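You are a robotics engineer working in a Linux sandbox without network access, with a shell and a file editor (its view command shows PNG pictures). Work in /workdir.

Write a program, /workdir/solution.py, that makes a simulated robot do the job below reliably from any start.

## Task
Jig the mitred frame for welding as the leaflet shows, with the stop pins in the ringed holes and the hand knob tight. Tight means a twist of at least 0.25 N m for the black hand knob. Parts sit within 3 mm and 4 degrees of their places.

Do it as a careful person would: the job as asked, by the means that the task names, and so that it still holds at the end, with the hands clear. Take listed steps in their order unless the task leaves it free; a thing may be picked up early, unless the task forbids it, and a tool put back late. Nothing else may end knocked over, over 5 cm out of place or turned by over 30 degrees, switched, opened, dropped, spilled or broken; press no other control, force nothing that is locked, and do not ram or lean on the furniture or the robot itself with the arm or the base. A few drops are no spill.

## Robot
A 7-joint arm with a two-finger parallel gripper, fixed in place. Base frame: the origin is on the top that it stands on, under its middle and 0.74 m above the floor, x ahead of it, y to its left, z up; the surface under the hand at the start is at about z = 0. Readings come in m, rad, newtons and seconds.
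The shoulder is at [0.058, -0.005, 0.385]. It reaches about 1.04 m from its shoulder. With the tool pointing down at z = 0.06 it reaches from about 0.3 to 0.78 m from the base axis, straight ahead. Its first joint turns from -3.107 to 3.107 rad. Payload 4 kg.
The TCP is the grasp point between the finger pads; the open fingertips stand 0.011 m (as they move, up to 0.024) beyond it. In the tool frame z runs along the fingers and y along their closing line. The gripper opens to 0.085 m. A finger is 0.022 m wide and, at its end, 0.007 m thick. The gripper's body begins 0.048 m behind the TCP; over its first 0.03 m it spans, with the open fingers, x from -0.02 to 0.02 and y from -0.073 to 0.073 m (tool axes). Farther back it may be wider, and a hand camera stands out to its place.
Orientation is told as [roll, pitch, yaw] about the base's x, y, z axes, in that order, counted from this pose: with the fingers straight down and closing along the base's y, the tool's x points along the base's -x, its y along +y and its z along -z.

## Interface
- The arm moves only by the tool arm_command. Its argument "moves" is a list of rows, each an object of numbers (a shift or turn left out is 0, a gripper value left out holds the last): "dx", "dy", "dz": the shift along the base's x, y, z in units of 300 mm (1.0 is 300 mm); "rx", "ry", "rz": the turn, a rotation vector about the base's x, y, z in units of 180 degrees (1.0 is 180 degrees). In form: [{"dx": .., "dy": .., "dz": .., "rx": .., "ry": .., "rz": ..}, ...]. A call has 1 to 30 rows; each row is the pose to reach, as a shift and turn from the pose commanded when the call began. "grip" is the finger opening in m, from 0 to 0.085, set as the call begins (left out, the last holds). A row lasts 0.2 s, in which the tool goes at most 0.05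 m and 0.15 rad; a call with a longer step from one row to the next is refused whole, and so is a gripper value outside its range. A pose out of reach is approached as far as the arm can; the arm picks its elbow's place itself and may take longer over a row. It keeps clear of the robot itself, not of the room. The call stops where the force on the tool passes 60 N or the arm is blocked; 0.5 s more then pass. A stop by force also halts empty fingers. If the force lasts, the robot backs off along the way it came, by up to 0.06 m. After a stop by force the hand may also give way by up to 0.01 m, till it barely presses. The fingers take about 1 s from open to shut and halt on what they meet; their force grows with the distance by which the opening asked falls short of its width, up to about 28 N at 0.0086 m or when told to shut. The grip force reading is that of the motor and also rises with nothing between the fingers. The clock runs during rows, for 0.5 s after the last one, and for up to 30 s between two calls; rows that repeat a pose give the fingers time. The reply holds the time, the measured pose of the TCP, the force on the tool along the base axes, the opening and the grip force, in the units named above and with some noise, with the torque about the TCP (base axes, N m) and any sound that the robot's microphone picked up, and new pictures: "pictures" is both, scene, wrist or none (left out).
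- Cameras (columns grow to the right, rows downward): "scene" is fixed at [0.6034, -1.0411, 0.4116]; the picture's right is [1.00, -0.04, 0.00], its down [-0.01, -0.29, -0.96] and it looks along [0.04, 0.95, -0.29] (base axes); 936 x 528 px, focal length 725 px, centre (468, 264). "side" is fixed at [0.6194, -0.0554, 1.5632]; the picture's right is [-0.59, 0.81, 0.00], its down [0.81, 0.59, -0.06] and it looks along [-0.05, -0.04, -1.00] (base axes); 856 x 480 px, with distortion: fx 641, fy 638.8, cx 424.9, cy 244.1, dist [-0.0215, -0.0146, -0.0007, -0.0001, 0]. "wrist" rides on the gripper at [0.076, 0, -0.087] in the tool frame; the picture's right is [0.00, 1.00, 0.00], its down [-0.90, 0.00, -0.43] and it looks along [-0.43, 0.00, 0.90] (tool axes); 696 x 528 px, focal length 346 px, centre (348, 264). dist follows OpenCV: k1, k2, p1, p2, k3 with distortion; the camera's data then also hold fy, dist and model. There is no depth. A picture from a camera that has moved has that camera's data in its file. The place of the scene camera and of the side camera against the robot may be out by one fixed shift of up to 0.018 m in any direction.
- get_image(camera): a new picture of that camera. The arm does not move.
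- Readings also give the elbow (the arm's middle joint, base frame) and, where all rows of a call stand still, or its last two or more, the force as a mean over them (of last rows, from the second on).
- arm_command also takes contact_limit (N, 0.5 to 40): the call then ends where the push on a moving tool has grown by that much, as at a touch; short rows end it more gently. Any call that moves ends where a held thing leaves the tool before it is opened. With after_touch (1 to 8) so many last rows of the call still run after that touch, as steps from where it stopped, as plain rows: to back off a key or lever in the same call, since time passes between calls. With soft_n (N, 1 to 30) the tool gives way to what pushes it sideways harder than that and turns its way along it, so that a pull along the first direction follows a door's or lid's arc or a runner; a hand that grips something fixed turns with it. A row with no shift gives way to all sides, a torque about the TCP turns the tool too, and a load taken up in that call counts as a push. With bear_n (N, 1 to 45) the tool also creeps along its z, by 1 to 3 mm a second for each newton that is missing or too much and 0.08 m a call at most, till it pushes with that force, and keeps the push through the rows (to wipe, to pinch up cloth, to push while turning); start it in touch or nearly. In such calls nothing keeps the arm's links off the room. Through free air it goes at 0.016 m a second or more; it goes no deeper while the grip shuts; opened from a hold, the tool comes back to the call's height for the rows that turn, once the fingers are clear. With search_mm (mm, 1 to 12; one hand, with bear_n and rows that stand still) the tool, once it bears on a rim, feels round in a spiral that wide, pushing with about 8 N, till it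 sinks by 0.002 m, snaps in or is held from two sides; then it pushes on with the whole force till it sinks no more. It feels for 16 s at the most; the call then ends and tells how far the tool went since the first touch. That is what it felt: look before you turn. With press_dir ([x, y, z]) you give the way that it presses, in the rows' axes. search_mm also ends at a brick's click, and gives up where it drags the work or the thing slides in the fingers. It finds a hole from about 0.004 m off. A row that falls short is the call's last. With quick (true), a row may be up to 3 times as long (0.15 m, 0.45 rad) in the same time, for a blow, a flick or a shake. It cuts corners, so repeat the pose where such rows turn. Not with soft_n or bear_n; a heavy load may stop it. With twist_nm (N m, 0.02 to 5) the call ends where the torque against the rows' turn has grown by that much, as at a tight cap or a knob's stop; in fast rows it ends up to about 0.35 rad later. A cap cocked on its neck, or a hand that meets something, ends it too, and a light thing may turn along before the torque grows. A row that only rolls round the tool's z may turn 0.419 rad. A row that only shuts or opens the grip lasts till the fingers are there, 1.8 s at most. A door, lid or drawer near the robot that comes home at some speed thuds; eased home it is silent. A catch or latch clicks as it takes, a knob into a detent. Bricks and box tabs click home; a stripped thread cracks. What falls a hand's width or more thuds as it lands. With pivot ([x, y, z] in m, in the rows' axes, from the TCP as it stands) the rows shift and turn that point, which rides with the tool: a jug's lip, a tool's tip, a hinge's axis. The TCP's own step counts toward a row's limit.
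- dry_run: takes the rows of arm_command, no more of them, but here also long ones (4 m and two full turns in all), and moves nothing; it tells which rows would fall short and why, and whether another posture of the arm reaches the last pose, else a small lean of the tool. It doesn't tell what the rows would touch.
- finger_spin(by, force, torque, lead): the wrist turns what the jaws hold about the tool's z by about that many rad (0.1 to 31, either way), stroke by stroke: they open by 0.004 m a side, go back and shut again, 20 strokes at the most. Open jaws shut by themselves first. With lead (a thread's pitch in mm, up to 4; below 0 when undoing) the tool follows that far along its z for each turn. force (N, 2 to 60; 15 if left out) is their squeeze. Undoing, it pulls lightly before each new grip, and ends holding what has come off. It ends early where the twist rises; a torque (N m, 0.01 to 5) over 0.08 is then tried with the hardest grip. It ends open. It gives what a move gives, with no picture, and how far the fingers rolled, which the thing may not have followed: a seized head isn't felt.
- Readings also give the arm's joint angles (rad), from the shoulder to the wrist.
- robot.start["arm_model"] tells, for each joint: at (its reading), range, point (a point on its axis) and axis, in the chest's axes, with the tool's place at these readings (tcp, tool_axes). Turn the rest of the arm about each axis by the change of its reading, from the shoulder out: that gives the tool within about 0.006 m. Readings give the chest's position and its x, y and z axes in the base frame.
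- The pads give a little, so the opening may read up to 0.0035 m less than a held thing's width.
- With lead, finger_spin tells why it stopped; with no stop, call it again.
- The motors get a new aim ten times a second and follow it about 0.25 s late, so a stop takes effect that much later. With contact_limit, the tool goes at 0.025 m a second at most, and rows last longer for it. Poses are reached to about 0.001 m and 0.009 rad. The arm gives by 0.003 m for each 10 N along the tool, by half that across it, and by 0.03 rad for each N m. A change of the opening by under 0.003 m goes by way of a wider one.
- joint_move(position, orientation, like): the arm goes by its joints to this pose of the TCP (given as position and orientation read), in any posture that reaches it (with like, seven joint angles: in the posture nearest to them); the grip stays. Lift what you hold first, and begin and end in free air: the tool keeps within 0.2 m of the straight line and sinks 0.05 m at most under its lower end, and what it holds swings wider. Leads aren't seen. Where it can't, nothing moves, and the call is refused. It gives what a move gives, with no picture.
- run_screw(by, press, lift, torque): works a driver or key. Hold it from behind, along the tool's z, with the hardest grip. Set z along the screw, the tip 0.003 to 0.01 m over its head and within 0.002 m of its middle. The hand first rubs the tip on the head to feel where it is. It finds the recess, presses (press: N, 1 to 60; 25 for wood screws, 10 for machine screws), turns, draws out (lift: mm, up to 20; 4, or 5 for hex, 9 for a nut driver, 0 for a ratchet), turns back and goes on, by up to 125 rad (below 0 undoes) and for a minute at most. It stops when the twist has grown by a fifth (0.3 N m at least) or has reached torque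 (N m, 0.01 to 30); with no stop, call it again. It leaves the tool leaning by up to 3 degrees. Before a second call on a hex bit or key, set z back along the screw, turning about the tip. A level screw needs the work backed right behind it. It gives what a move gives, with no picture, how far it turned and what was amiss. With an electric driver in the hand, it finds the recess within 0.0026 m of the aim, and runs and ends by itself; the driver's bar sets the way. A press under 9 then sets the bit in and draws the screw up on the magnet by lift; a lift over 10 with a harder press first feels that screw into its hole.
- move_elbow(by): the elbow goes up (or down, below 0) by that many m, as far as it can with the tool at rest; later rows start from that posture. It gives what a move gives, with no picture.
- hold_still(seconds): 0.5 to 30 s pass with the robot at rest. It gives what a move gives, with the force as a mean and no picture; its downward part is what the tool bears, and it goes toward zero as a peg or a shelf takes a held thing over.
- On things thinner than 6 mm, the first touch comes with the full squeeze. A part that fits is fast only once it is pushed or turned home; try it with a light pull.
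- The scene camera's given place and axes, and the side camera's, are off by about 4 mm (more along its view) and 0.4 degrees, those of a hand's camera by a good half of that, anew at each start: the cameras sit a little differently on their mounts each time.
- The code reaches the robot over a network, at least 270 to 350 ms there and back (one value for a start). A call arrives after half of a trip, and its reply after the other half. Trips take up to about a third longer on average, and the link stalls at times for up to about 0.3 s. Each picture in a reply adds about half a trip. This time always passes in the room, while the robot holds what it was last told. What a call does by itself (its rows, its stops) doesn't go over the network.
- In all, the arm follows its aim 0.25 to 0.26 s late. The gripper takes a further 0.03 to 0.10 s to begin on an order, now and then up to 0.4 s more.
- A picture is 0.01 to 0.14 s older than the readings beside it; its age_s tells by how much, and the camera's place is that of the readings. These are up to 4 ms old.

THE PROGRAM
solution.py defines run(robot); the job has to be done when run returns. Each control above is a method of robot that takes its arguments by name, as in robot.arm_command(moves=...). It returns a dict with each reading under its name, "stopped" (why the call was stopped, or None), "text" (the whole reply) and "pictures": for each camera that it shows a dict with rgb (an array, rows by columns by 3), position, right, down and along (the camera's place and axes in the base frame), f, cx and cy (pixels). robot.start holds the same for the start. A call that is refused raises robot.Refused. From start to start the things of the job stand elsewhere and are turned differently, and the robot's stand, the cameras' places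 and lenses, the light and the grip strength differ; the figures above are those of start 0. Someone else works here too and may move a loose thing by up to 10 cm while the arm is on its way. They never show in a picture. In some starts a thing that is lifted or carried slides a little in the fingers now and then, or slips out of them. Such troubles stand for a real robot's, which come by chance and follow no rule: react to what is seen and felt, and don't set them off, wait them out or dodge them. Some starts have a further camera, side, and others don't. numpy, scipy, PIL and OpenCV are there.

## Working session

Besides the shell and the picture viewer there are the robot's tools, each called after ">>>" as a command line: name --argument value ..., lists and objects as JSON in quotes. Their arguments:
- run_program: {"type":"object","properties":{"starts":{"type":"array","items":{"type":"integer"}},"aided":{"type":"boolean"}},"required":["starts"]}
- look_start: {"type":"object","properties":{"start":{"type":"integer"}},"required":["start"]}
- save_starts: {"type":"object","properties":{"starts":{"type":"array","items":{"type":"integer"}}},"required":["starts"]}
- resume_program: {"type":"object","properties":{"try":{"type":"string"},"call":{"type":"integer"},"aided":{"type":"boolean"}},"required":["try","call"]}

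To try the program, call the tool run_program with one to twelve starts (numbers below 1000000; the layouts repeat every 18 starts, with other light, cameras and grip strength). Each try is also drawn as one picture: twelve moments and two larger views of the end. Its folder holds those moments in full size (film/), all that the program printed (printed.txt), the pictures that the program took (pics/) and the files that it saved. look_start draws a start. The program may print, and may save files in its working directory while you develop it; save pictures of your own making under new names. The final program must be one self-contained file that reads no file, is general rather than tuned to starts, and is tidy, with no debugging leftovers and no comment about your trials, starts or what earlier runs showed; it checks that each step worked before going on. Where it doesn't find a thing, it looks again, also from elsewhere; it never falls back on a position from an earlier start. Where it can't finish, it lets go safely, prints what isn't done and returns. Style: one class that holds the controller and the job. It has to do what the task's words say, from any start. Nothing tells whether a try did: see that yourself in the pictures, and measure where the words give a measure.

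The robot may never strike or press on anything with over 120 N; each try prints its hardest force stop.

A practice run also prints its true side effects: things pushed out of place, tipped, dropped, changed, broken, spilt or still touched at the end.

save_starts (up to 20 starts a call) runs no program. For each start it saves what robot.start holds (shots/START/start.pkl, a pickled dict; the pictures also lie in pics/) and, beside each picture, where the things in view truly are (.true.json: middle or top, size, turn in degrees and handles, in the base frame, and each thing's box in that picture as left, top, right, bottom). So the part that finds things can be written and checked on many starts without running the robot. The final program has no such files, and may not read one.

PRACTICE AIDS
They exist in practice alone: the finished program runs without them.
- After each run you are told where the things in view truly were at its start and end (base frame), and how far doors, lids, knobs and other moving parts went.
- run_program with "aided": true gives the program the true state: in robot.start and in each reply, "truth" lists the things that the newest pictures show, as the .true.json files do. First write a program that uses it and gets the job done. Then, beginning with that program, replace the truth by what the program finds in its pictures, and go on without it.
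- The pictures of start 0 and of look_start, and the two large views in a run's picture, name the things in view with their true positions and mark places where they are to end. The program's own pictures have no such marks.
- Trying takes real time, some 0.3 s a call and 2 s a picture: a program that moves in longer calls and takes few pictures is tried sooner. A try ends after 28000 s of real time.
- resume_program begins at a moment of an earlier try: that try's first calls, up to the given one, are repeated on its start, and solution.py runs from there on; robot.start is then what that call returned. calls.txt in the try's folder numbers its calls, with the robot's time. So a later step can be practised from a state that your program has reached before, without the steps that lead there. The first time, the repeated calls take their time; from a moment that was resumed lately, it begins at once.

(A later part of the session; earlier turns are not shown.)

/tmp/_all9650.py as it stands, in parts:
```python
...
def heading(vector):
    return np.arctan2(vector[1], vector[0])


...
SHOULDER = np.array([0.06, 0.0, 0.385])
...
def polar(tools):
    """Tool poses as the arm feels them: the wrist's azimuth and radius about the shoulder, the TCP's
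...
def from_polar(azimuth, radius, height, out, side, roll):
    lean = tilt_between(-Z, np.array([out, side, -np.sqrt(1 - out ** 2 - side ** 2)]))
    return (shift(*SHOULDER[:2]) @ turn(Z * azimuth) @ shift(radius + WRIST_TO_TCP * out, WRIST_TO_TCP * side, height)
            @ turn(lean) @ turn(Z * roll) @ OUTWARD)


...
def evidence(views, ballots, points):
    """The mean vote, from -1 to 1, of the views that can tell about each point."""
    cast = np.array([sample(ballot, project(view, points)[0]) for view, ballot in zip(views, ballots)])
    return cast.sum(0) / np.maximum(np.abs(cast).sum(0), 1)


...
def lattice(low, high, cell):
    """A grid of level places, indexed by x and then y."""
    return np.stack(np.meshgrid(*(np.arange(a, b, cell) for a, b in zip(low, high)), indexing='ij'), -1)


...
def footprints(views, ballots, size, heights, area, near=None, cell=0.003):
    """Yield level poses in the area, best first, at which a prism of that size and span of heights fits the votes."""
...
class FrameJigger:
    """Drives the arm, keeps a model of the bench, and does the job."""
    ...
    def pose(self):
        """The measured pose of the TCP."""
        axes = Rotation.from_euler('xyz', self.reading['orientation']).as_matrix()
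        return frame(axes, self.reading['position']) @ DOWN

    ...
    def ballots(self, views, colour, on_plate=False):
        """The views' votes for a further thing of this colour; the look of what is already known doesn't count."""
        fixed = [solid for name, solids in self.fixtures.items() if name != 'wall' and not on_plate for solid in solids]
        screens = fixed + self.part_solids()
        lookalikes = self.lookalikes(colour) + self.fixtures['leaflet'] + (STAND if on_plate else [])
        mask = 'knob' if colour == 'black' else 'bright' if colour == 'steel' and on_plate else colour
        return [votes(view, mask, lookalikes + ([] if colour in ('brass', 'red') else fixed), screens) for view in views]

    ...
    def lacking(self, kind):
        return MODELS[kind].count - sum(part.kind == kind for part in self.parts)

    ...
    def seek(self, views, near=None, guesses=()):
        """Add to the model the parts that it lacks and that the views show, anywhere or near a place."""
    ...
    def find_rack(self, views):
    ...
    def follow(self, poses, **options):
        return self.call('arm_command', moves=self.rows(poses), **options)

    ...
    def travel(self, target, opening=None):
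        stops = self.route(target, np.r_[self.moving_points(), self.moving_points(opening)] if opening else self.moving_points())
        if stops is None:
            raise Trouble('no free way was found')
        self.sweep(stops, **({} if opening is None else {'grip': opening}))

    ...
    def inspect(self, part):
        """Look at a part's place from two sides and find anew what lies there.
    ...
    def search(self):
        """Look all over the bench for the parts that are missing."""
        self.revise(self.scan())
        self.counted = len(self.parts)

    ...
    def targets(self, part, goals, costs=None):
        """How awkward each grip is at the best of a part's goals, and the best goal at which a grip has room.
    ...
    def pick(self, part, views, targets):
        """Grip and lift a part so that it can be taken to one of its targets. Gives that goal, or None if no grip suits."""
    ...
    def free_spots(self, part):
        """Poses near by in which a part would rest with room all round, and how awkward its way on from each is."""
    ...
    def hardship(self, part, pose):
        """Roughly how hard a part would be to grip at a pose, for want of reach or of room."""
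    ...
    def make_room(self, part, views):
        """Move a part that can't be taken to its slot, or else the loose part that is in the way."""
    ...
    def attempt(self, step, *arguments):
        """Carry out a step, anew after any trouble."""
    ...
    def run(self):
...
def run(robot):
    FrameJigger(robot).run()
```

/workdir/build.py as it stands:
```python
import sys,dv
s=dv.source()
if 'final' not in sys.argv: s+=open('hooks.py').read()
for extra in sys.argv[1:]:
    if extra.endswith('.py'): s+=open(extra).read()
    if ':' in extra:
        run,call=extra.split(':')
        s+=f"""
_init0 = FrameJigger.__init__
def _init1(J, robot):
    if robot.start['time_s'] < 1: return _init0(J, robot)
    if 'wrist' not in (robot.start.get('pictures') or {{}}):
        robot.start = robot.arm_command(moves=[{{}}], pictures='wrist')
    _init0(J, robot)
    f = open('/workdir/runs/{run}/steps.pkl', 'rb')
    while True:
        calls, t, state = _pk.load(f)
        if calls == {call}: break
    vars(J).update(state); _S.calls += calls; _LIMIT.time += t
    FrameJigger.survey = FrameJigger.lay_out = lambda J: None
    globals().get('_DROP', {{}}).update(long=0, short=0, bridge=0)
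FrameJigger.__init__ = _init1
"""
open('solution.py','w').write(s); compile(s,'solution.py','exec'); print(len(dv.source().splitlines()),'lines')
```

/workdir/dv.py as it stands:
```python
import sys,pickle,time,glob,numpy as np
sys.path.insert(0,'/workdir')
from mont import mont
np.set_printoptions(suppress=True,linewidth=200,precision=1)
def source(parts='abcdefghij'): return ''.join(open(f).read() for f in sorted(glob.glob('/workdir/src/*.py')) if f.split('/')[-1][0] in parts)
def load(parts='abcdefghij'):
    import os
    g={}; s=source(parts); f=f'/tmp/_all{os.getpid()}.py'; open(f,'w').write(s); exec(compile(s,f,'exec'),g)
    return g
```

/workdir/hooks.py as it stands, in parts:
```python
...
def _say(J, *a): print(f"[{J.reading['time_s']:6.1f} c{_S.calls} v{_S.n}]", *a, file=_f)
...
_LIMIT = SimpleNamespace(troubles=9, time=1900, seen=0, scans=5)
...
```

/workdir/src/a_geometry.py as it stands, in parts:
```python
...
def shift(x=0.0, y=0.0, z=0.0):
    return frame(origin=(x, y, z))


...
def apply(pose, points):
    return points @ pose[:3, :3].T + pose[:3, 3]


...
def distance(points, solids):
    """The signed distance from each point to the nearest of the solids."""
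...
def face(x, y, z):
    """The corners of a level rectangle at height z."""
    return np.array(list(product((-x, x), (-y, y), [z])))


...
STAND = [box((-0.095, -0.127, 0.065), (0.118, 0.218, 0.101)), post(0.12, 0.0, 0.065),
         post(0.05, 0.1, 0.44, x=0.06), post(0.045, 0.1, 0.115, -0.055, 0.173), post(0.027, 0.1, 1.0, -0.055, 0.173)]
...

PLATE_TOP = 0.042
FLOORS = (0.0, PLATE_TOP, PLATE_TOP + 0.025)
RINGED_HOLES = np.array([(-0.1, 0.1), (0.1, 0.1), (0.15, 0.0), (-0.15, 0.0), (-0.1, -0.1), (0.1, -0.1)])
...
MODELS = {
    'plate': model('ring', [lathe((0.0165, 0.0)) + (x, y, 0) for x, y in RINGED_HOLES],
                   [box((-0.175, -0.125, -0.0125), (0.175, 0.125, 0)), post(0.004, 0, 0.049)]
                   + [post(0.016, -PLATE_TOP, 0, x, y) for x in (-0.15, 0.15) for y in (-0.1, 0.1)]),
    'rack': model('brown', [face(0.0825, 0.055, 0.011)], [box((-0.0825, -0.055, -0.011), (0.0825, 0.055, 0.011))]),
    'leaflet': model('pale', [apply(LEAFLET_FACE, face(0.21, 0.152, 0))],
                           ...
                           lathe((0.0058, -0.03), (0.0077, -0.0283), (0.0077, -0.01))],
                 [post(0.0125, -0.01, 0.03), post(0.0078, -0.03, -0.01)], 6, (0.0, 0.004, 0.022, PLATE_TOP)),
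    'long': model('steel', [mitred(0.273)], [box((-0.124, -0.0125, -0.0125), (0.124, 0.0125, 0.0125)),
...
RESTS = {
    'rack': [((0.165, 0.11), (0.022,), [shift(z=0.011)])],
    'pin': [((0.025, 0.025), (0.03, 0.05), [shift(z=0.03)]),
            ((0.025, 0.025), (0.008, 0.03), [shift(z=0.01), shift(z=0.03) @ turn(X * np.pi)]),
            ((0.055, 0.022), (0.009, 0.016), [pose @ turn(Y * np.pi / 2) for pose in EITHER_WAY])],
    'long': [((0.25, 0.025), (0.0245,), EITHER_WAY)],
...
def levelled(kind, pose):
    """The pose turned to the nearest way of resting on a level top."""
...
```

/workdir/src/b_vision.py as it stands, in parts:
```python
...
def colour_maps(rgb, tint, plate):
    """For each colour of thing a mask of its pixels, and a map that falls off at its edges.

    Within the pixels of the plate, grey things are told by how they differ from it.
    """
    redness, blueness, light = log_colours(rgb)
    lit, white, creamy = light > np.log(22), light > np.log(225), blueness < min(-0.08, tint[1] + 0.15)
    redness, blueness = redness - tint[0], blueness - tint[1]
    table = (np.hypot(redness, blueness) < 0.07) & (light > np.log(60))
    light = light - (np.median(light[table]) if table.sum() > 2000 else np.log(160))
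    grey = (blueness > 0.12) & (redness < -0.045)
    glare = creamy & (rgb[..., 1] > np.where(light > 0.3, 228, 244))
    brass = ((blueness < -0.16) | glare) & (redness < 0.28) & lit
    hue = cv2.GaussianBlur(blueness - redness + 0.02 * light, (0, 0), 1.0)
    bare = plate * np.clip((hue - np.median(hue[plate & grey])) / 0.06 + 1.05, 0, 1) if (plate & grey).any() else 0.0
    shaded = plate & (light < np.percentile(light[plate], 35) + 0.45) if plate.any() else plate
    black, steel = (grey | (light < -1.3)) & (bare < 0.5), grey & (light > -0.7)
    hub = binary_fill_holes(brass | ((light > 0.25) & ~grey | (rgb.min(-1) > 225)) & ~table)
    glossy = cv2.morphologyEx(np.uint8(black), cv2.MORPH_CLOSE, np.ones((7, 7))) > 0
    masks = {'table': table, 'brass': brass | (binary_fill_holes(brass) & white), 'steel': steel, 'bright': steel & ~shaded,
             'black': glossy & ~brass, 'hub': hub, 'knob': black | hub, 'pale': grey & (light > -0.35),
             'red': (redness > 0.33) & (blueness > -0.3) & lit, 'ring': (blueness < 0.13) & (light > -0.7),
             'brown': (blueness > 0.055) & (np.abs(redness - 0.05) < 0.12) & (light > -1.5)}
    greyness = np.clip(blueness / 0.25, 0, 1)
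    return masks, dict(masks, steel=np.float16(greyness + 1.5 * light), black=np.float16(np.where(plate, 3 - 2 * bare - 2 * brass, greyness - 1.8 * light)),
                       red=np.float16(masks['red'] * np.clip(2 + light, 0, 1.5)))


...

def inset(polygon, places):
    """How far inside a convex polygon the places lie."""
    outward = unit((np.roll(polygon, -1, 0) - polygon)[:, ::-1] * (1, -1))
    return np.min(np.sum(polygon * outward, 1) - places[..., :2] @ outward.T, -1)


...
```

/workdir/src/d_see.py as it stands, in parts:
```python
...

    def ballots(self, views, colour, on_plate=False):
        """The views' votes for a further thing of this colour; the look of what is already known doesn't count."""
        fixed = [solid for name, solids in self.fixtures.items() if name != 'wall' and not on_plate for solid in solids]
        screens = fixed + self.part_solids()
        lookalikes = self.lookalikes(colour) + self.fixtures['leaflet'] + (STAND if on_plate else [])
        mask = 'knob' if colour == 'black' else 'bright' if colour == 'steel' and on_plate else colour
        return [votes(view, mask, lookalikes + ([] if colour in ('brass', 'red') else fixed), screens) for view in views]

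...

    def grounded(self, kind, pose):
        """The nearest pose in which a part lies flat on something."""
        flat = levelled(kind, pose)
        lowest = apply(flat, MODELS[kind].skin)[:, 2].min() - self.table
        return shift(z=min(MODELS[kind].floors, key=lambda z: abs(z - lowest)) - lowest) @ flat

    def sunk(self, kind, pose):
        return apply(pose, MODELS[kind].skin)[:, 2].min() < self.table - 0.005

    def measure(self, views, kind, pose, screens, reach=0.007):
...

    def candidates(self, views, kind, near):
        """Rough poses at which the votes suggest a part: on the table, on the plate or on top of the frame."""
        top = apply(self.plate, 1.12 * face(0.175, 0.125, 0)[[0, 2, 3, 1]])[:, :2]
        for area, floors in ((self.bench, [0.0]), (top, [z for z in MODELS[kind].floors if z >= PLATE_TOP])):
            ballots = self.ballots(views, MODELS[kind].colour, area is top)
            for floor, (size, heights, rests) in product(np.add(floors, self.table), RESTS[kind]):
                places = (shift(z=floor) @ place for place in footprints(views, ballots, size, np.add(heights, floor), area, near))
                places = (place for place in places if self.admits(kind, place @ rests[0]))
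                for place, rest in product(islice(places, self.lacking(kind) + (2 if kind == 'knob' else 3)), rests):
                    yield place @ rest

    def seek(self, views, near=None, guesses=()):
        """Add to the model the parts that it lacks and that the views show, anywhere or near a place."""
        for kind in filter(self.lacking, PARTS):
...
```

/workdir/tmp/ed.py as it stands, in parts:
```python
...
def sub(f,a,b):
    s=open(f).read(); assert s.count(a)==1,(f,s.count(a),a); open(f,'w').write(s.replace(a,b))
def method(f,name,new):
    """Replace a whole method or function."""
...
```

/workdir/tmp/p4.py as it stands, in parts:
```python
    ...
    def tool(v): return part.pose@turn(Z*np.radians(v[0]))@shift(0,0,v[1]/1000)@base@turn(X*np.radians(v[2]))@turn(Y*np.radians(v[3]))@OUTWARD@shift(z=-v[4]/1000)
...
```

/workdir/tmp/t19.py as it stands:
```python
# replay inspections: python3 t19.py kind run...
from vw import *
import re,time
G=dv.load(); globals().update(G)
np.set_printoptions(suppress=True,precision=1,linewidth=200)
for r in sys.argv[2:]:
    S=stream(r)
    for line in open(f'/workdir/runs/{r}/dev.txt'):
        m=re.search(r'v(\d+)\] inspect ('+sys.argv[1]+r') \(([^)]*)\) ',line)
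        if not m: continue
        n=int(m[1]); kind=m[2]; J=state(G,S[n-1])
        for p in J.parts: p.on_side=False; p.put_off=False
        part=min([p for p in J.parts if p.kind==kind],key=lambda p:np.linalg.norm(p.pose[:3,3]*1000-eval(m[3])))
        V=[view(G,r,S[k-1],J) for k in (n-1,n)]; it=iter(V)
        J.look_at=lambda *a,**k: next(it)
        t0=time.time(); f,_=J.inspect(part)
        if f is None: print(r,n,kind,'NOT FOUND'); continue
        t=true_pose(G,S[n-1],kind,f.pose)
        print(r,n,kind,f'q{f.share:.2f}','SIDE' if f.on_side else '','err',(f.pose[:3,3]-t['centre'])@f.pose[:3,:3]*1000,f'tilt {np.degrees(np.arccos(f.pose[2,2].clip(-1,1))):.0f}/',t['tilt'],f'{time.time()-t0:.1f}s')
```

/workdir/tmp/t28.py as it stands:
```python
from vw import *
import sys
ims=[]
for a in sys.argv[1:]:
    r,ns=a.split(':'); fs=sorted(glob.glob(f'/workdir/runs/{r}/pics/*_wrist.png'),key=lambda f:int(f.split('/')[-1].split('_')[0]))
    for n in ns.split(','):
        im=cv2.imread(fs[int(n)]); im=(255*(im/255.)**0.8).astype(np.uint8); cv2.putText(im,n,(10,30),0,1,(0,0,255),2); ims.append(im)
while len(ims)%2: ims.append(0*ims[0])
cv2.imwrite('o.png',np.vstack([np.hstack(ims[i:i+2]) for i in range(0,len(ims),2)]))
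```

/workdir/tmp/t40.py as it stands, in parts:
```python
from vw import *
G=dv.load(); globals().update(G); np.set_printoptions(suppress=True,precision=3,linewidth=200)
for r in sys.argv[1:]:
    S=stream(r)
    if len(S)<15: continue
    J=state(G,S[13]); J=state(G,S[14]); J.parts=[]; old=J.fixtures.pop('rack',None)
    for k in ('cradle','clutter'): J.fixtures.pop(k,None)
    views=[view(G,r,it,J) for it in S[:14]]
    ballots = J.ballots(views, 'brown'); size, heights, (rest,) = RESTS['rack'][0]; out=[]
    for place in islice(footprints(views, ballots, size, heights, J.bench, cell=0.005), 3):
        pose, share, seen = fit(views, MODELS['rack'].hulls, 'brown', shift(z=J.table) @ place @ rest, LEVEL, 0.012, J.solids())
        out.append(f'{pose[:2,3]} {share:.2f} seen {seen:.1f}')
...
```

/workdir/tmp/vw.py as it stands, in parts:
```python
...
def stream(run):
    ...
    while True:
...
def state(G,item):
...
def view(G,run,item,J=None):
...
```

```bash
cd /workdir/tmp; cat > t42.py <<'E'
from vw import *
G=dv.load(); globals().update(G); np.set_printoptions(suppress=True,precision=3,linewidth=200)
ims=[]
for r in sys.argv[1:]:
    S=stream(r); J=state(G,S[14]); J.parts=[]
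    for k in ('cradle','clutter','rack'): J.fixtures.pop(k,None)
    views=[view(G,r,it,J) for it in S[:14]]; print(J.bench.round(2).tolist(), J.table)
    b=J.ballots(views,'brown'); grid=lattice((0.1,0.05),(0.5,0.45),0.002)
    e=evidence(views,b,np.insert(grid,2,0.022,-1)); ims.append(cv2.resize(np.uint8(127+127*e),(528,528)))
    ims.append(np.uint8(127+127*b[0].astype(int)))
cv2.imwrite('o.png',np.vstack([np.hstack(ims[i:i+2]) for i in range(0,len(ims),2)]))
E
python3 t42.py 024_start65 025_start101
```

```text
[[1.1699999570846558, -0.07999999821186066], [1.059999942779541, 0.03999999910593033], [1.0499999523162842, 0.05000000074505806], [1.0099999904632568, 0.09000000357627869], [0.9700000286102295, 0.12999999523162842], [0.36000001430511475, 0.7400000095367432], [0.33000001311302185, 0.7699999809265137], [0.3100000023841858, 0.7699999809265137], [0.28999999165534973, 0.75], [0.25999999046325684, 0.7200000286102295], [-0.2800000011920929, 0.18000000715255737], [-0.2800000011920929, 0.15000000596046448], [-0.27000001072883606, 0.12999999523162842], [0.5199999809265137, -0.6600000262260437], [0.5899999737739563, -0.7300000190734863], [0.6000000238418579, -0.7400000095367432], [0.6299999952316284, -0.7400000095367432], [0.9700000286102295, -0.4000000059604645], [1.0099999904632568, -0.36000001430511475], [1.0399999618530273, -0.33000001311302185], [1.0499999523162842, -0.3199999928474426], [1.1699999570846558, -0.10999999940395355]] 0.0003750153456434438
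[[1.190000057220459, -0.09000000357627869], [0.36000001430511475, 0.7400000095367432], [0.33000001311302185, 0.7699999809265137], [0.3100000023841858, 0.7699999809265137], [0.28999999165534973, 0.75], [0.25999999046325684, 0.7200000286102295], [-0.2800000011920929, 0.18000000715255737], [-0.28999999165534973, 0.17000000178813934], [-0.28999999165534973, 0.15000000596046448], [-0.27000001072883606, 0.12999999523162842], [0.5199999809265137, -0.6600000262260437], [0.5799999833106995, -0.7200000286102295], [0.6000000238418579, -0.7300000190734863], [0.6299999952316284, -0.7300000190734863], [0.6600000262260437, -0.7099999785423279], [1.0700000524520874, -0.30000001192092896], [1.090000033378601, -0.27000001072883606], [1.190000057220459, -0.10999999940395355]] -0.000266347437712873
```

View /workdir/tmp/o.png

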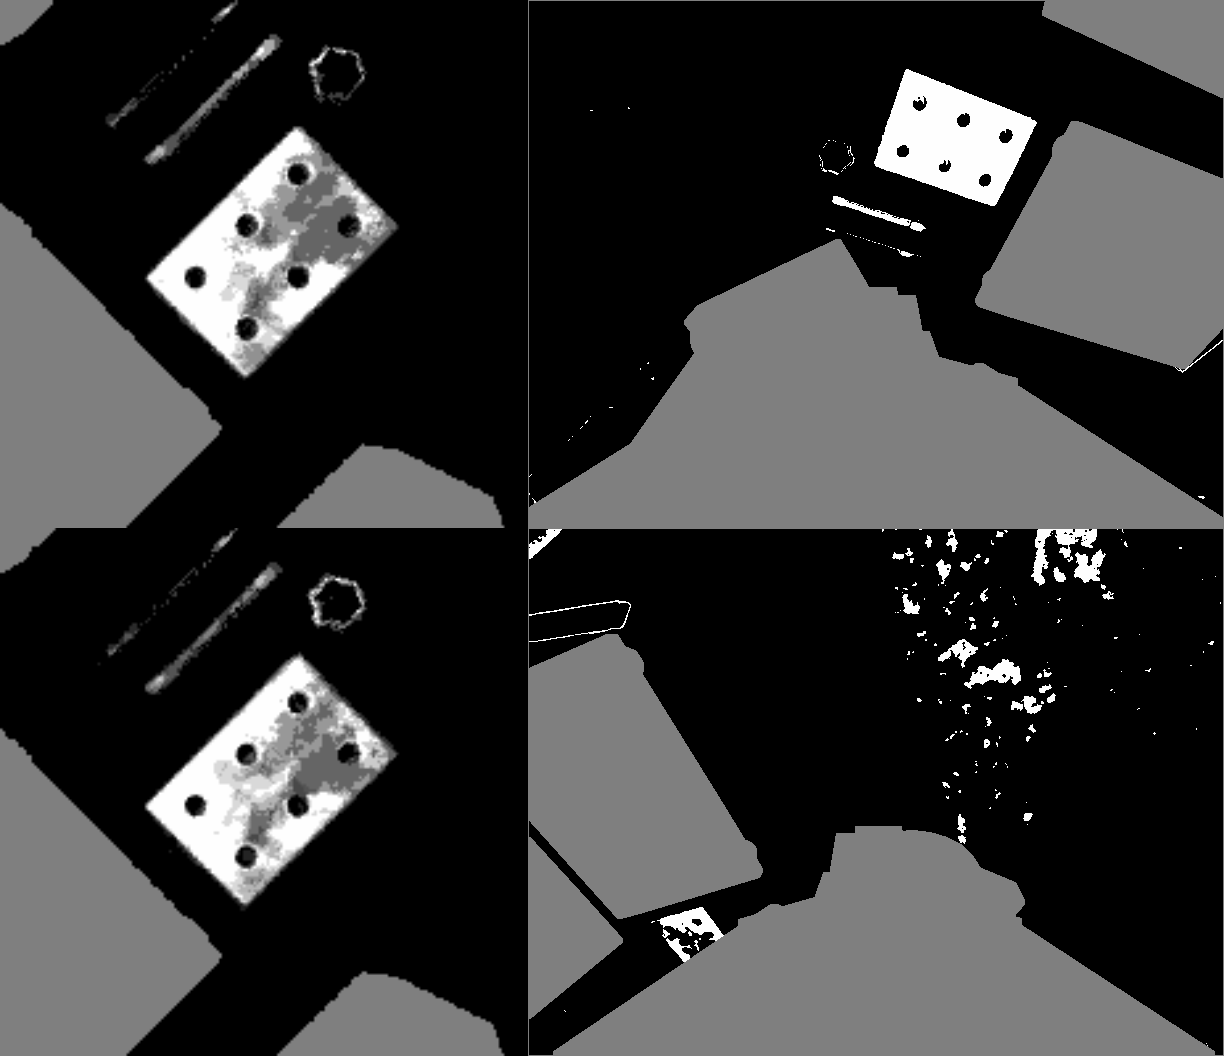

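```bash
cd /workdir/tmp; cat > e21.py <<'E'
from ed import *
sub(B,"'brown': (blueness > 0.055) & (np.abs(redness - 0.05) < 0.12) & (light > -1.5)}","'brown': (blueness + 0.4 * redness > 0.06) & (np.abs(redness - 0.06) < 0.13) & (light > -1.6)}")
method(D,'candidates','''
    def candidates(self, views, kind, near):
        """Rough poses at which the votes suggest a part: on the table, the plate, the frame or the rack."""
        areas = [(self.bench, [0.0]), (rectangle(self.plate, 0.196, 0.14), [z for z in MODELS[kind].floors if z >= PLATE_TOP])]
        areas += [(rectangle(pose, *half[:2] + 0.03), [RACK_TOP]) for pose, half, _ in self.fixtures.get('rack', ())]
        ballots = [self.ballots(views, MODELS[kind].colour, raised) for raised in (False, True)]
        for area, floors in areas:
            for floor, (size, heights, rests) in product(floors, RESTS[kind]):
                places = footprints(views, ballots[floor > 0], size, np.add(heights, self.table + floor), area, near)
                places = (place for place in places if distance(place[:3, 3] + 0.08 * Z, STAND) > 0)
                for place, rest in product(islice(places, self.lacking(kind) + (2 if kind == 'knob' else 3)), rests):
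                    yield shift(z=self.table + floor) @ place @ rest
''')
method(D,'grounded','''
    def grounded(self, kind, pose):
        """The nearest pose in which a part lies flat on something."""
        flat, floors = levelled(kind, pose), MODELS[kind].floors
        if distance(np.r_[pose[:2, 3], self.table + RACK_TOP / 2], self.fixtures.get('rack', [])) < 0:
            floors += (RACK_TOP,)
        lowest = apply(flat, MODELS[kind].skin)[:, 2].min() - self.table
        return shift(z=min(floors, key=lambda z: abs(z - lowest)) - lowest) @ flat
''')
s=open(D).read().replace('on_plate','raised'); open(D,'w').write(s)
sub(B,"def inset(polygon",'''def rectangle(pose, half_x, half_y):
    """The corners, in turn, of a level rectangle about a pose."""
    return apply(pose, face(half_x, half_y, 0)[[0, 2, 3, 1]])[:, :2]


def inset(polygon''')
sub(A,"PLATE_TOP = 0.042\n","PLATE_TOP, RACK_TOP = 0.042, 0.022\n")
sub(A,"(0.0, 0.004, 0.022, PLATE_TOP)","(0.0, 0.004, RACK_TOP, PLATE_TOP)")
sub(A,"((0.165, 0.11), (0.022,), [","((0.165, 0.11), (RACK_TOP,), [")
E
python3 e21.py; sed -n 12,182p ../src/a_geometry.py;  python3 t40.py $(cd ../runs; ls -d 01[3-9]* 02*) 2>&1 | grep -v "^  File\|^Trace"
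```

```text
import cv2
import numpy as np
from scipy.ndimage import binary_fill_holes, map_coordinates
from scipy.optimize import minimize
from scipy.spatial.transform import Rotation

X, Y, Z = np.eye(3)


# ---------------------------------------------------------------- geometry

def frame(axes=np.eye(3), origin=(0, 0, 0)):
    pose = np.eye(4)
    pose[:3, :3], pose[:3, 3] = axes, origin
    return pose


def shift(x=0.0, y=0.0, z=0.0):
    return frame(origin=(x, y, z))


def turn(vector):
    return frame(cv2.Rodrigues(np.asarray(vector, float))[0])


def inverse(pose):
    return frame(pose[:3, :3].T, -pose[:3, :3].T @ pose[:3, 3])


def apply(pose, points):
    return points @ pose[:3, :3].T + pose[:3, 3]


def spins(count):
    return [turn(Z * angle) for angle in np.linspace(0, 2 * np.pi, count, endpoint=False)]


def unit(vector):
    return vector / (np.linalg.norm(vector, axis=-1, keepdims=True) + 1e-12)


def difference(start, end):
    """The shift and the rotation vector, in base axes, that take one pose to the other."""
    return np.r_[end[:3, 3] - start[:3, 3], Rotation.from_matrix(end[:3, :3] @ start[:3, :3].T).as_rotvec()]


def moved(pose, step):
    """The pose after a shift and a turn about its own origin, both in base axes."""
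    return frame(turn(step[3:])[:3, :3] @ pose[:3, :3], pose[:3, 3] + step[:3])


def tilt_between(a, b):
    """The shortest rotation vector that takes direction a to direction b."""
    axis = np.cross(a, b)
    return unit(axis) * np.arctan2(np.linalg.norm(axis), a @ b)


def ranked(costs):
    """The flat indices of the finite costs, least first."""
    return np.argsort(costs, None)[:np.isfinite(costs).sum()]


def heading(vector):
    return np.arctan2(vector[1], vector[0])


def box(low, high, round_=False):
    half = np.abs(np.subtract(high, low)) / 2
    return shift(*np.add(low, high) / 2), half, half[0] if round_ else 0.0


def post(radius, low, high, x=0.0, y=0.0):
    return box((x - radius, y - radius, low), (x + radius, y + radius, high), True)


def placed(pose, solids):
    return [(pose @ own, half, radius) for own, half, radius in solids]


def skin(solids, spacing):
    """Points all over the surfaces of the solids."""
    points = []
    for pose, half, radius in solids:
        ticks = [np.linspace(-h, h, int(np.ceil(2 * h / spacing)) + 1) for h in half]
        grid = np.stack(np.meshgrid(*ticks), -1).reshape(-1, 3)
        grid = grid[np.isclose(np.abs(grid), half).any(1)]
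        if radius:
            grid[:, :2] *= radius / np.maximum(np.hypot(grid[:, :1], grid[:, 1:2]), radius)
        points.append(apply(pose, grid))
    return np.vstack(points)


def distance(points, solids):
    """The signed distance from each point to the nearest of the solids."""
    nearest = np.full(points.shape[:-1], np.inf)
    for pose, half, radius in solids:
        x, y, z = np.moveaxis(np.abs((points - pose[:3, 3]) @ pose[:3, :3]) - half + (radius, radius, 0), -1, 0)
        side = np.hypot(np.maximum(x, 0), np.maximum(y, 0)) + np.minimum(np.maximum(x, y), 0) - radius
        gap = np.hypot(np.maximum(side, 0), np.maximum(z, 0)) + np.minimum(np.maximum(side, z), 0)
        nearest = np.minimum(nearest, gap)
    return nearest


def clearance(points, solids, floor, enough=0.03):
    """The least room, counted up to enough, that points keep beyond their own margins from the solids and the floor."""
    points, margins = points[:, :3], points[:, 3]
    least = min(enough, np.min(points[:, 2] - floor - margins))
    low, high = points.min(0), points.max(0)
    for solid in solids:
        centre, extent = solid[0][:3, 3], np.abs(solid[0][:3, :3]) @ solid[1] + max(least, 0) + margins.max()
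        if (centre + extent > low).all() and (centre - extent < high).all():
            near = np.flatnonzero(points[:, 2] < centre[2] + extent[2])
            near = near[(np.abs(points[near, :2] - centre[:2]) < extent[:2]).all(1)]
            least = np.min(distance(points[near], [solid]) - margins[near], initial=least)
    return least


def rough_room(tools, opening, solids, floor):
    """The room that a sparse sample of the hand keeps from the solids and the floor, at each of many poses close together."""
    points = hand_skin(round(opening, 3))
    points = points[points[:, 2] > -0.12][::13]
    cloud = points[:, :3] @ tools[:, :3, :3].transpose(0, 2, 1) + tools[:, None, :3, 3]
    near = [solid for solid in solids if distance(tools[:, :3, 3], [solid]).min() < 0.1]
    return (np.minimum(distance(cloud, near), cloud[..., 2] - floor) - points[:, 3]).min(1)


def blocked(eye, points, solids):
    """Which points are hidden from the eye by one of the solids."""
    hidden = np.zeros(len(points), bool)
    for pose, half, _ in solids:
        start = apply(inverse(pose), eye)
        ray = apply(inverse(pose), points) - start + 1e-12
        a, b = (-half - start) / ray, (half - start) / ray
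        enter, leave = np.minimum(a, b).max(1), np.maximum(a, b).min(1)
        hidden |= (enter < leave) & (enter < 0.995) & (leave > 0)
    return hidden


def lathe(*profile):
    """The corner points of a convex body of revolution, from (radius, height) pairs."""
    angles = np.linspace(0, 2 * np.pi, 32, endpoint=False)
    return np.array([(r * np.cos(a), r * np.sin(a), z) for r, z in profile for a in angles])


def lobes(first):
    """The corner points of every other lobe of the knob's star-shaped head, from that angle on."""
    angles = np.radians(np.add.outer((0, 120, 240), np.linspace(-30, 30, 9)).ravel() + first)
    rim = (0.0197 + 0.0017 * np.cos(6 * angles)) * np.exp(1j * angles)
    return np.array([(scale * point.real, scale * point.imag, z) for point in rim
                     for scale, z in ((0.95, 0.0005), (1, 0.003), (1, 0.012), (0.94, 0.014))])


def face(x, y, z):
    """The corners of a level rectangle at height z."""
    return np.array(list(product((-x, x), (-y, y), [z])))


def mitred(length):
    """The top face of a tube, whose long side faces +y. Its other faces mirror the table and show poorly."""
    return np.array([(end * (length / 2 - 0.0125 + y), y, 0.0123) for y in (-0.0113, 0.0113) for end in (-1, 1)])


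# ---------------------------------------------------------------- the robot and the parts

SHOULDER = np.array([0.06, 0.0, 0.385])
UPPER_ARM, FOREARM, WRIST_TO_TCP = 0.4212, 0.3144, 0.3095
DOWN = np.diag([-1.0, 1.0, -1.0, 1.0])
OUTWARD = DOWN @ turn(Z * np.pi)
STAND = [box((-0.095, -0.127, 0.065), (0.118, 0.218, 0.101)), post(0.12, 0.0, 0.065),
         post(0.05, 0.1, 0.44, x=0.06), post(0.045, 0.1, 0.115, -0.055, 0.173), post(0.027, 0.1, 1.0, -0.055, 0.173)]
PADS = shift(z=0.012)
013_start21 True ['[0.218 0.326] 0.90 seen 4.6']
013_start22 True ['[0.385 0.577] 0.93 seen 3.4']
014_start18 True ['[0.289 0.256] 0.81 seen 6.0']
014_start23 True ['[0.148 0.326] 0.84 seen 4.9']
015_start36 True ['[0.289 0.256] 0.82 seen 6.0']
015_start42 True ['[0.218 0.327] 0.78 seen 5.2']
016_start36 True ['[0.289 0.256] 0.83 seen 6.0']
016_start38 True ['[0.289 0.256] 0.78 seen 6.0']
017_start38 True ['[0.289 0.255] 0.82 seen 6.0']
017_start42 True ['[0.218 0.327] 0.78 seen 5.3']
018_start54 True ['[0.289 0.256] 0.83 seen 6.1']
018_start59 True ['[0.147 0.326] 0.88 seen 4.7']
019_start77 True ['[0.148 0.326] 0.86 seen 4.8']
019_start81 True ['[0.219 0.326] 0.82 seen 5.4']
020_start37 True ['[0.289 0.255] 0.83 seen 6.0']
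020_start56 True ['[0.289 0.256] 0.81 seen 5.9']
021_start56 True ['[0.289 0.256] 0.88 seen 3.9']
022_start60 True ['[0.218 0.326] 0.91 seen 4.4']
022_start70 True ['[0.289 0.255] 0.87 seen 5.9']
023_start78 True ['[0.218 0.326] 0.89 seen 4.5']
023_start83 True ['[0.289 0.256] 0.86 seen 6.0']
024_start65 False ['[0.289 0.255] 0.87 seen 5.9']
024_start66 True ['[ 0.385 -0.024] 0.83 seen 6.5']
025_start101 True ['[0.29  0.255] 0.87 seen 6.1']
025_start102 True ['[ 0.385 -0.024] 0.82 seen 6.5']
```

```bash
cd /workdir/tmp; nproc; cat > t43.py <<'E'
# survey regression: python3 t43.py run...
from vw import *
import time
G=dv.load(); globals().update(G); np.set_printoptions(suppress=True,precision=1,linewidth=200)
for r in sys.argv[1:]:
    S=stream(r)
    if len(S)<15: continue
    J=state(G,S[14]); J.parts=[]
    for k in ('cradle','clutter','rack'): J.fixtures.pop(k,None)
    views=[view(G,r,it,J) for it in S[:14]]; t0=time.time()
    J.find_rack(views); J.seek(views)
    T=[t for it in S[:14] for t in it[5]]; bad=[]
    for p in J.parts:
        e=min((np.linalg.norm(t['centre']-p.pose[:3,3]) for t in T if p.kind in t['name'].split()),default=9)
        if e>0.004 or p.share<0.5: bad.append(f'{p.kind} {e*1000:.0f}mm q{p.share:.2f}')
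    print(r,len(J.parts),bad,f'{time.time()-t0:.1f}s',flush=True)
E
(cd ../runs; ls -d 01[3-9]* 02* | grep -v 021_) | xargs -P4 -n3 python3 t43.py 2>&1 | sort; (cd ../runs; ls -d 019* 020* 022* 025*) | xargs -P4 -n1 python3 t19.py 'pin|knob|bridge' 2>&1 | python3 -c "
import sys,re
n=0
for l in sys.stdin:
    n+=1; m=re.search(r'q([\d.]+).*err \[(.*)\] tilt (\d+)/ (\d+)',l)
    if not m or float(m[1])<0.6 or max(abs(float(x)) for x in m[2].split())>2.5 or abs(int(m[3])-int(m[4]))>8 and int(m[3])+int(m[4])!=180: print(l.strip())
print(n)"
```

```text
2
013_start21 12 [] 80.2s
013_start22 12 [] 158.2s
014_start18 12 [] 83.4s
014_start23 12 [] 104.7s
015_start36 12 [] 96.7s
015_start42 12 [] 65.6s
016_start36 12 [] 84.7s
016_start38 12 [] 69.8s
017_start38 12 [] 76.1s
017_start42 12 [] 60.4s
018_start54 12 [] 92.3s
018_start59 12 [] 133.1s
019_start77 12 [] 107.4s
019_start81 12 [] 61.2s
020_start37 12 [] 54.6s
020_start56 12 [] 62.9s
022_start60 12 [] 79.7s
022_start70 12 [] 48.0s
023_start78 12 [] 81.2s
023_start83 12 [] 45.1s
024_start65 12 [] 45.2s
024_start66 12 [] 85.3s
025_start101 12 [] 47.7s
025_start102 12 [] 50.0s
Still running in the background as job /tmp/bash_jobs.1000/94cb167d8f13 (pid 9710).
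```

```bash
tail -n +26 /tmp/bash_jobs.1000/94cb167d8f13/stdout; cat /workdir/x_drag.py
```

```text
022_start70 149 knob q0.51  err [-2.6 -0.3 -0.3] tilt 0/ 0 15.5s
019_start81 31 pin q0.91  err [-0.7 -0.1 -3.7] tilt 0/ 0 4.9s
019_start81 78 bridge q0.82  err [  1.3   6.8 -11.7] tilt 0/ 9 1.5s
025_start101 121 knob NOT FOUND
025_start102 150 knob q0.97  err [-0.1  0.4 -4. ] tilt 179/ 180 3.3s
100
def _job(J):
    J.attempt(J.survey); J.attempt(J.lay_out)
    ok = lambda p: J.plan(p, J.targets(p, J.goals(p.kind))) is not None
    for p in [p for p in J.parts if p.kind in TUBES and not ok(p)]:
        for i in range(4):
            p, views = J.inspect(p)
            if p is None or ok(p): break
            J.attempt(J.make_room, p, views)
FrameJigger.do_job = _job
```

```bash
cd /workdir; grep -n "v31\]\|v78\]\|v7[6-9]\]\|v8[0-3]\]" runs/019_start81/dev.txt | cut -c1-190; cd tmp; python3 t37.py bridge 019_start81:77-78 | cut -c1-230; python3 t28.py 019_start81:77,78
```

```text
34:[ 377.4 c176 v31] inspect pin (239.1,344.8,34.3) moved(-0.8,0.1,-4.0) q0.91 err(-0.7,-0.1,-3.7) tilt 0/0 known 12
35:[ 377.4 c177 v31]  plan pin lean0 roll-2 grip(0.0,0.0,22.0) open43 slide0 goal(100.0,-100.0,10.0) err(-0.7,-0.1,-3.7) tilt 0/0
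108:[ 910.8 c486 v76]  plan bridge lean0 roll46 grip(24.0,0.0,17.5) open48 slide6 goal(0.0,-0.0,30.0) err(-0.6,0.3,0.3) tilt 0/0 dyaw -0.0
109:[ 929.9 c498 v76]  picked w 0.03 T [0.07, 0.03, 0.0]
110:[ 934.2 c499 v76] FORCED DROP bridge (-169.6,1.2,67.8)
112:[ 948.6 c508 v78] inspect bridge (299.3,139.3,133.3) moved(-160.7,80.2,-128.0) q0.95 err(-6.5,2.5,-11.7) tilt 0/9 dyaw 4.1 known 12
114:[ 958.9 c515 v80] inspect bridge (138.5,219.5,5.3) moved(6.7,-2.2,11.7) q0.96 err(0.2,0.2,-0.0) tilt 9/9 dyaw -0.2 known 12
115:[ 958.9 c516 v80]  plan bridge lean8 roll-0 grip(28.8,-0.0,19.4) open48 slide6 goal(0.0,-0.0,30.0) err(0.2,0.2,-0.0) tilt 9/9 dyaw -0.2
116:[ 966.3 c519 v81]  plan bridge lean8 roll-0 grip(28.8,-0.0,19.4) open48 slide6 goal(0.0,-0.0,30.0) err(0.2,0.0,0.2) tilt 9/9 dyaw -0.3
117:[ 977.6 c526 v81]  picked w 0.03 T [0.38, -0.12, 0.01]
118:[ 983.9 c528 v82]  held saw(0.3,1.3) 7.8deg q0.42 UPDATED err(0.8,0.8,-0.3) tilt 7/8 dyaw -0.7
120:[ 998.4 c538 v82]  let go (1.0,0.5,29.0)
121:[1005.5 c543 v83]  check bridge OK (-1.1,-0.8,-0.0) q1.00 err(0.2,-0.0,0.3) tilt 0/0 dyaw 0.4
019_start81:77-78 {'name': 'red clamp bridge', 'centre': [0.145, 0.217, 0.017], 'size': [0.168, 0.03, 0.01], 'yaw': -104.0, 'tilt': 9, 'foot_top_z': [0.0, 0.035]}
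  0.82 start [ -2.      4.    -11.731] zz 1.00 -> [ -6.468   2.458 -11.731] zz 1.00 share 0.95 seen 0.9 sup [1.    0.938] over 0.00 admits True sup2 [1.    0.938]
  0.74 start [-2.     4.     0.269] zz 1.00 -> [-0.35  -0.479  0.269] zz 1.00 share 0.74 seen 1.0 sup [1. 1.] over 0.00 admits True sup2 [1. 1.]
  0.47 start [-2.    10.    -1.731] zz 0.00 -> [-2.414  9.771 -1.731] zz 0.00 share 0.50 seen 1.0 sup [0.938 1.   ] over 0.00 admits True sup2 [0.938 1.   ]
  0.40 start [13.     7.    -1.731] zz 0.00 -> [15.019  4.726 -1.731] zz 0.00 share 0.46 seen 1.1 sup [0.886 1.094] over 0.00 admits True sup2 [0.886 1.094]
  -0.05 start [16.    64.    -1.731] zz 0.00 -> [13.364 56.973 10.269] zz 0.00 share 0.42 seen 0.8 sup [0.769 0.812] over 0.50 admits True sup2 [0.769 0.812]
```

View /workdir/tmp/o.png

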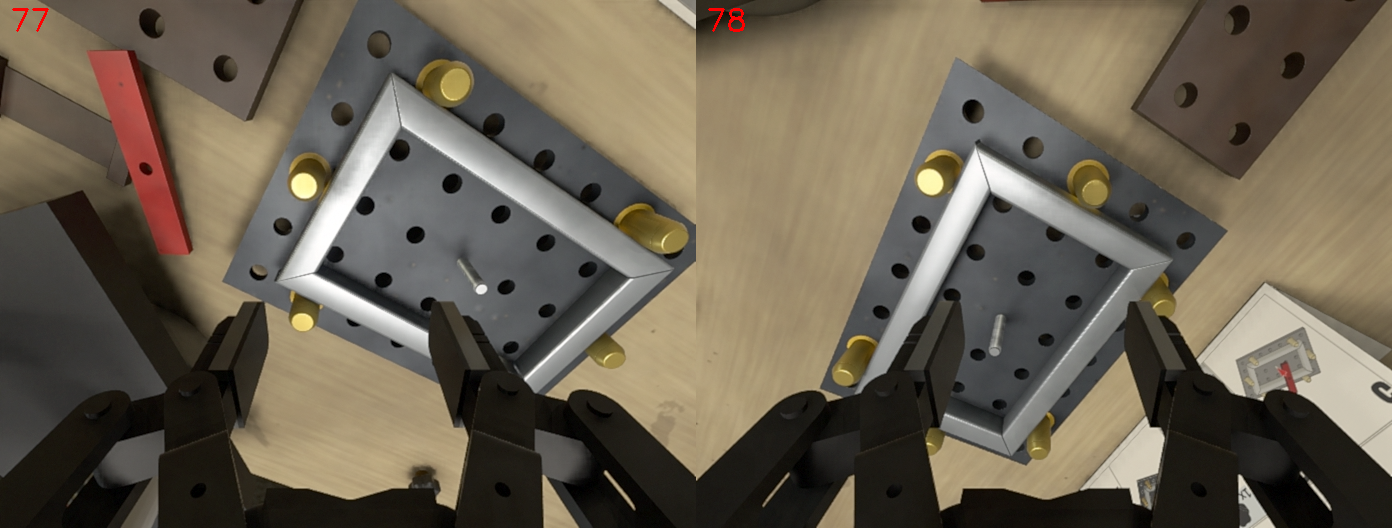

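```bash
cd /workdir; cat > x_rack.py <<'E'
def _job(J):
    J.attempt(J.survey)
    _LIMIT.troubles += 5
    rng = np.random.default_rng(int(J.reading['time_s'] * 1000))
    rack = J.fixtures['rack'][0][0]
    for kind in ('pin', 'knob', 'bridge', 'short'):
        def drop():
            p = min((p for p in J.parts if p.kind == kind), key=lambda p: J.hardship(p, p.pose))
            p, views = J.inspect(p)
            if J.pick(p, views, J.targets(p, *J.free_spots(p))) is None: return _say(J, 'NO PICK')
            spot = apply(rack, np.r_[rng.uniform(-0.04, 0.04), rng.uniform(-0.02, 0.02), 0])
            at = polar(J.pose); at[3:] = 0; tool = from_polar(heading(spot - SHOULDER), 0, 0, 0, 0, rng.uniform(-1, 1))
            tool[:3, 3] = 0; tool[:3, 3] = np.r_[spot[:2], 0.085] - (tool @ J.hold)[:3, 3]
            J.travel(tool); _say(J, 'FORCED DROP', kind)
            part = J.held
            try: J.follow([shift(z=0.01 * i) @ J.pose for i in range(3)], grip=0.06)
            except Trouble: pass
            return part.pose[:3, 3]
        place = J.attempt(drop)
        if place is None: continue
        def clear():
            if J.lacking(kind): J.search()
            if J.lacking(kind): return
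            p, views = J.inspect(min((p for p in J.parts if p.kind == kind), key=lambda p: np.linalg.norm(p.pose[:3, 3] - place)))
            if p: J.make_room(p, views)
        J.attempt(clear)
FrameJigger.do_job = _job
E
python3 build.py x_rack.py
```

```text
1811 lines
```

>>> run_program --starts '[85,87]' --aided true

```text
start 85: the program ran to its end; ended at 540 s after 237 calls; force stops 0; side effects: none; picture: runs/026_start85/film.png
truly, at the start (base frame, m): stop pin middle [0.267, 0.239, 0.034], turned -45.0 degrees; stop pin middle [0.382, 0.134, 0.03], turned 13.0 degrees; stop pin middle [0.228, 0.307, 0.03], turned 57.0 degrees; stop pin middle [0.477, 0.384, 0.03], turned -162.0 degrees; stop pin middle [0.31, -0.113, 0.03], turned -28.0 degrees; stop pin middle [0.432, 0.288, 0.03], turned 91.0 degrees; long mitred tube middle [0.719, -0.296, 0.013], turned 46.0 degrees; long mitred tube middle [0.868, -0.308, 0.013], turned -156.0 degrees; short mitred tube middle [0.65, -0.161, 0.013], turned 25.0 degrees; short mitred tube middle [0.69, -0.252, 0.013], turned 39.0 degrees; red clamp bridge middle [0.191, 0.163, 0.017], turned -45.0 degrees; black hand knob middle [0.349, -0.164, 0.014], turned 0.0 degrees; fixture leaflet middle [0.735, 0.08, 0.133], turned -54.0 degrees
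truly, at the end (base frame, m): stop pin middle [0.267, 0.24, 0.034], turned -44.0 degrees; stop pin middle [0.382, 0.134, 0.03], turned 13.0 degrees; stop pin middle [0.228, 0.307, 0.03], turned 57.0 degrees; stop pin middle [0.3, 0.43, 0.03], turned -73.0 degrees; stop pin middle [0.31, -0.113, 0.03], turned -28.0 degrees; stop pin middle [0.432, 0.288, 0.03], turned 91.0 degrees; long mitred tube middle [0.719, -0.296, 0.013], turned 46.0 degrees; long mitred tube middle [0.868, -0.308, 0.013], turned -156.0 degrees; short mitred tube middle [0.65, -0.161, 0.013], turned 25.0 degrees; short mitred tube middle [0.402, -0.221, 0.013], turned -30.0 degrees; red clamp bridge middle [0.191, 0.163, 0.017], turned -45.0 degrees; black hand knob middle [0.552, 0.331, 0.014], turned 150.0 degrees
Not fitted: 6 pin, 2 long, 2 short, 1 bridge, 1 knob.

start 87: the program ran to its end; ended at 682 s after 297 calls; force stops 0; side effects: none; picture: runs/026_start87/film.png
truly, at the start (base frame, m): stop pin middle [0.401, 0.457, 0.03], turned 18.0 degrees; stop pin middle [0.241, 0.493, 0.03], turned 97.0 degrees; stop pin middle [0.337, 0.432, 0.03], turned -23.0 degrees; stop pin middle [0.397, 0.296, 0.03], turned 130.0 degrees; stop pin middle [0.423, 0.232, 0.03], turned -140.0 degrees; stop pin middle [0.244, 0.201, 0.03], turned 169.0 degrees; long mitred tube middle [0.58, -0.236, 0.013], turned 45.0 degrees; long mitred tube middle [0.685, -0.316, 0.013], turned -129.0 degrees; short mitred tube middle [0.542, -0.098, 0.013], turned 29.0 degrees; short mitred tube middle [0.618, -0.122, 0.013], turned 47.0 degrees; red clamp bridge middle [0.085, 0.269, 0.017], turned -45.0 degrees; black hand knob middle [0.188, 0.027, 0.014], turned -73.0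 degrees; fixture leaflet middle [0.629, 0.285, 0.133], turned -48.0 degrees
truly, at the end (base frame, m): stop pin middle [0.401, 0.457, 0.03], turned 18.0 degrees; stop pin middle [0.241, 0.493, 0.03], turned 97.0 degrees; stop pin middle [0.337, 0.432, 0.03], turned -23.0 degrees; stop pin middle [0.05, 0.429, 0.03], turned 155.0 degrees; stop pin middle [0.423, 0.232, 0.03], turned -140.0 degrees; stop pin middle [0.244, 0.201, 0.03], turned 169.0 degrees; long mitred tube middle [0.58, -0.236, 0.013], turned 45.0 degrees; long mitred tube middle [0.685, -0.316, 0.013], turned -129.0 degrees; short mitred tube middle [0.35, -0.22, 0.013], turned -30.0 degrees; short mitred tube middle [0.618, -0.122, 0.013], turned 47.0 degrees; red clamp bridge middle [0.15, 0.532, 0.005], turned -90.0 degrees; black hand knob middle [-0.049, 0.38, 0.014], turned -38.0 degrees
Not fitted: 6 pin, 2 long, 2 short, 1 bridge, 1 knob.
```

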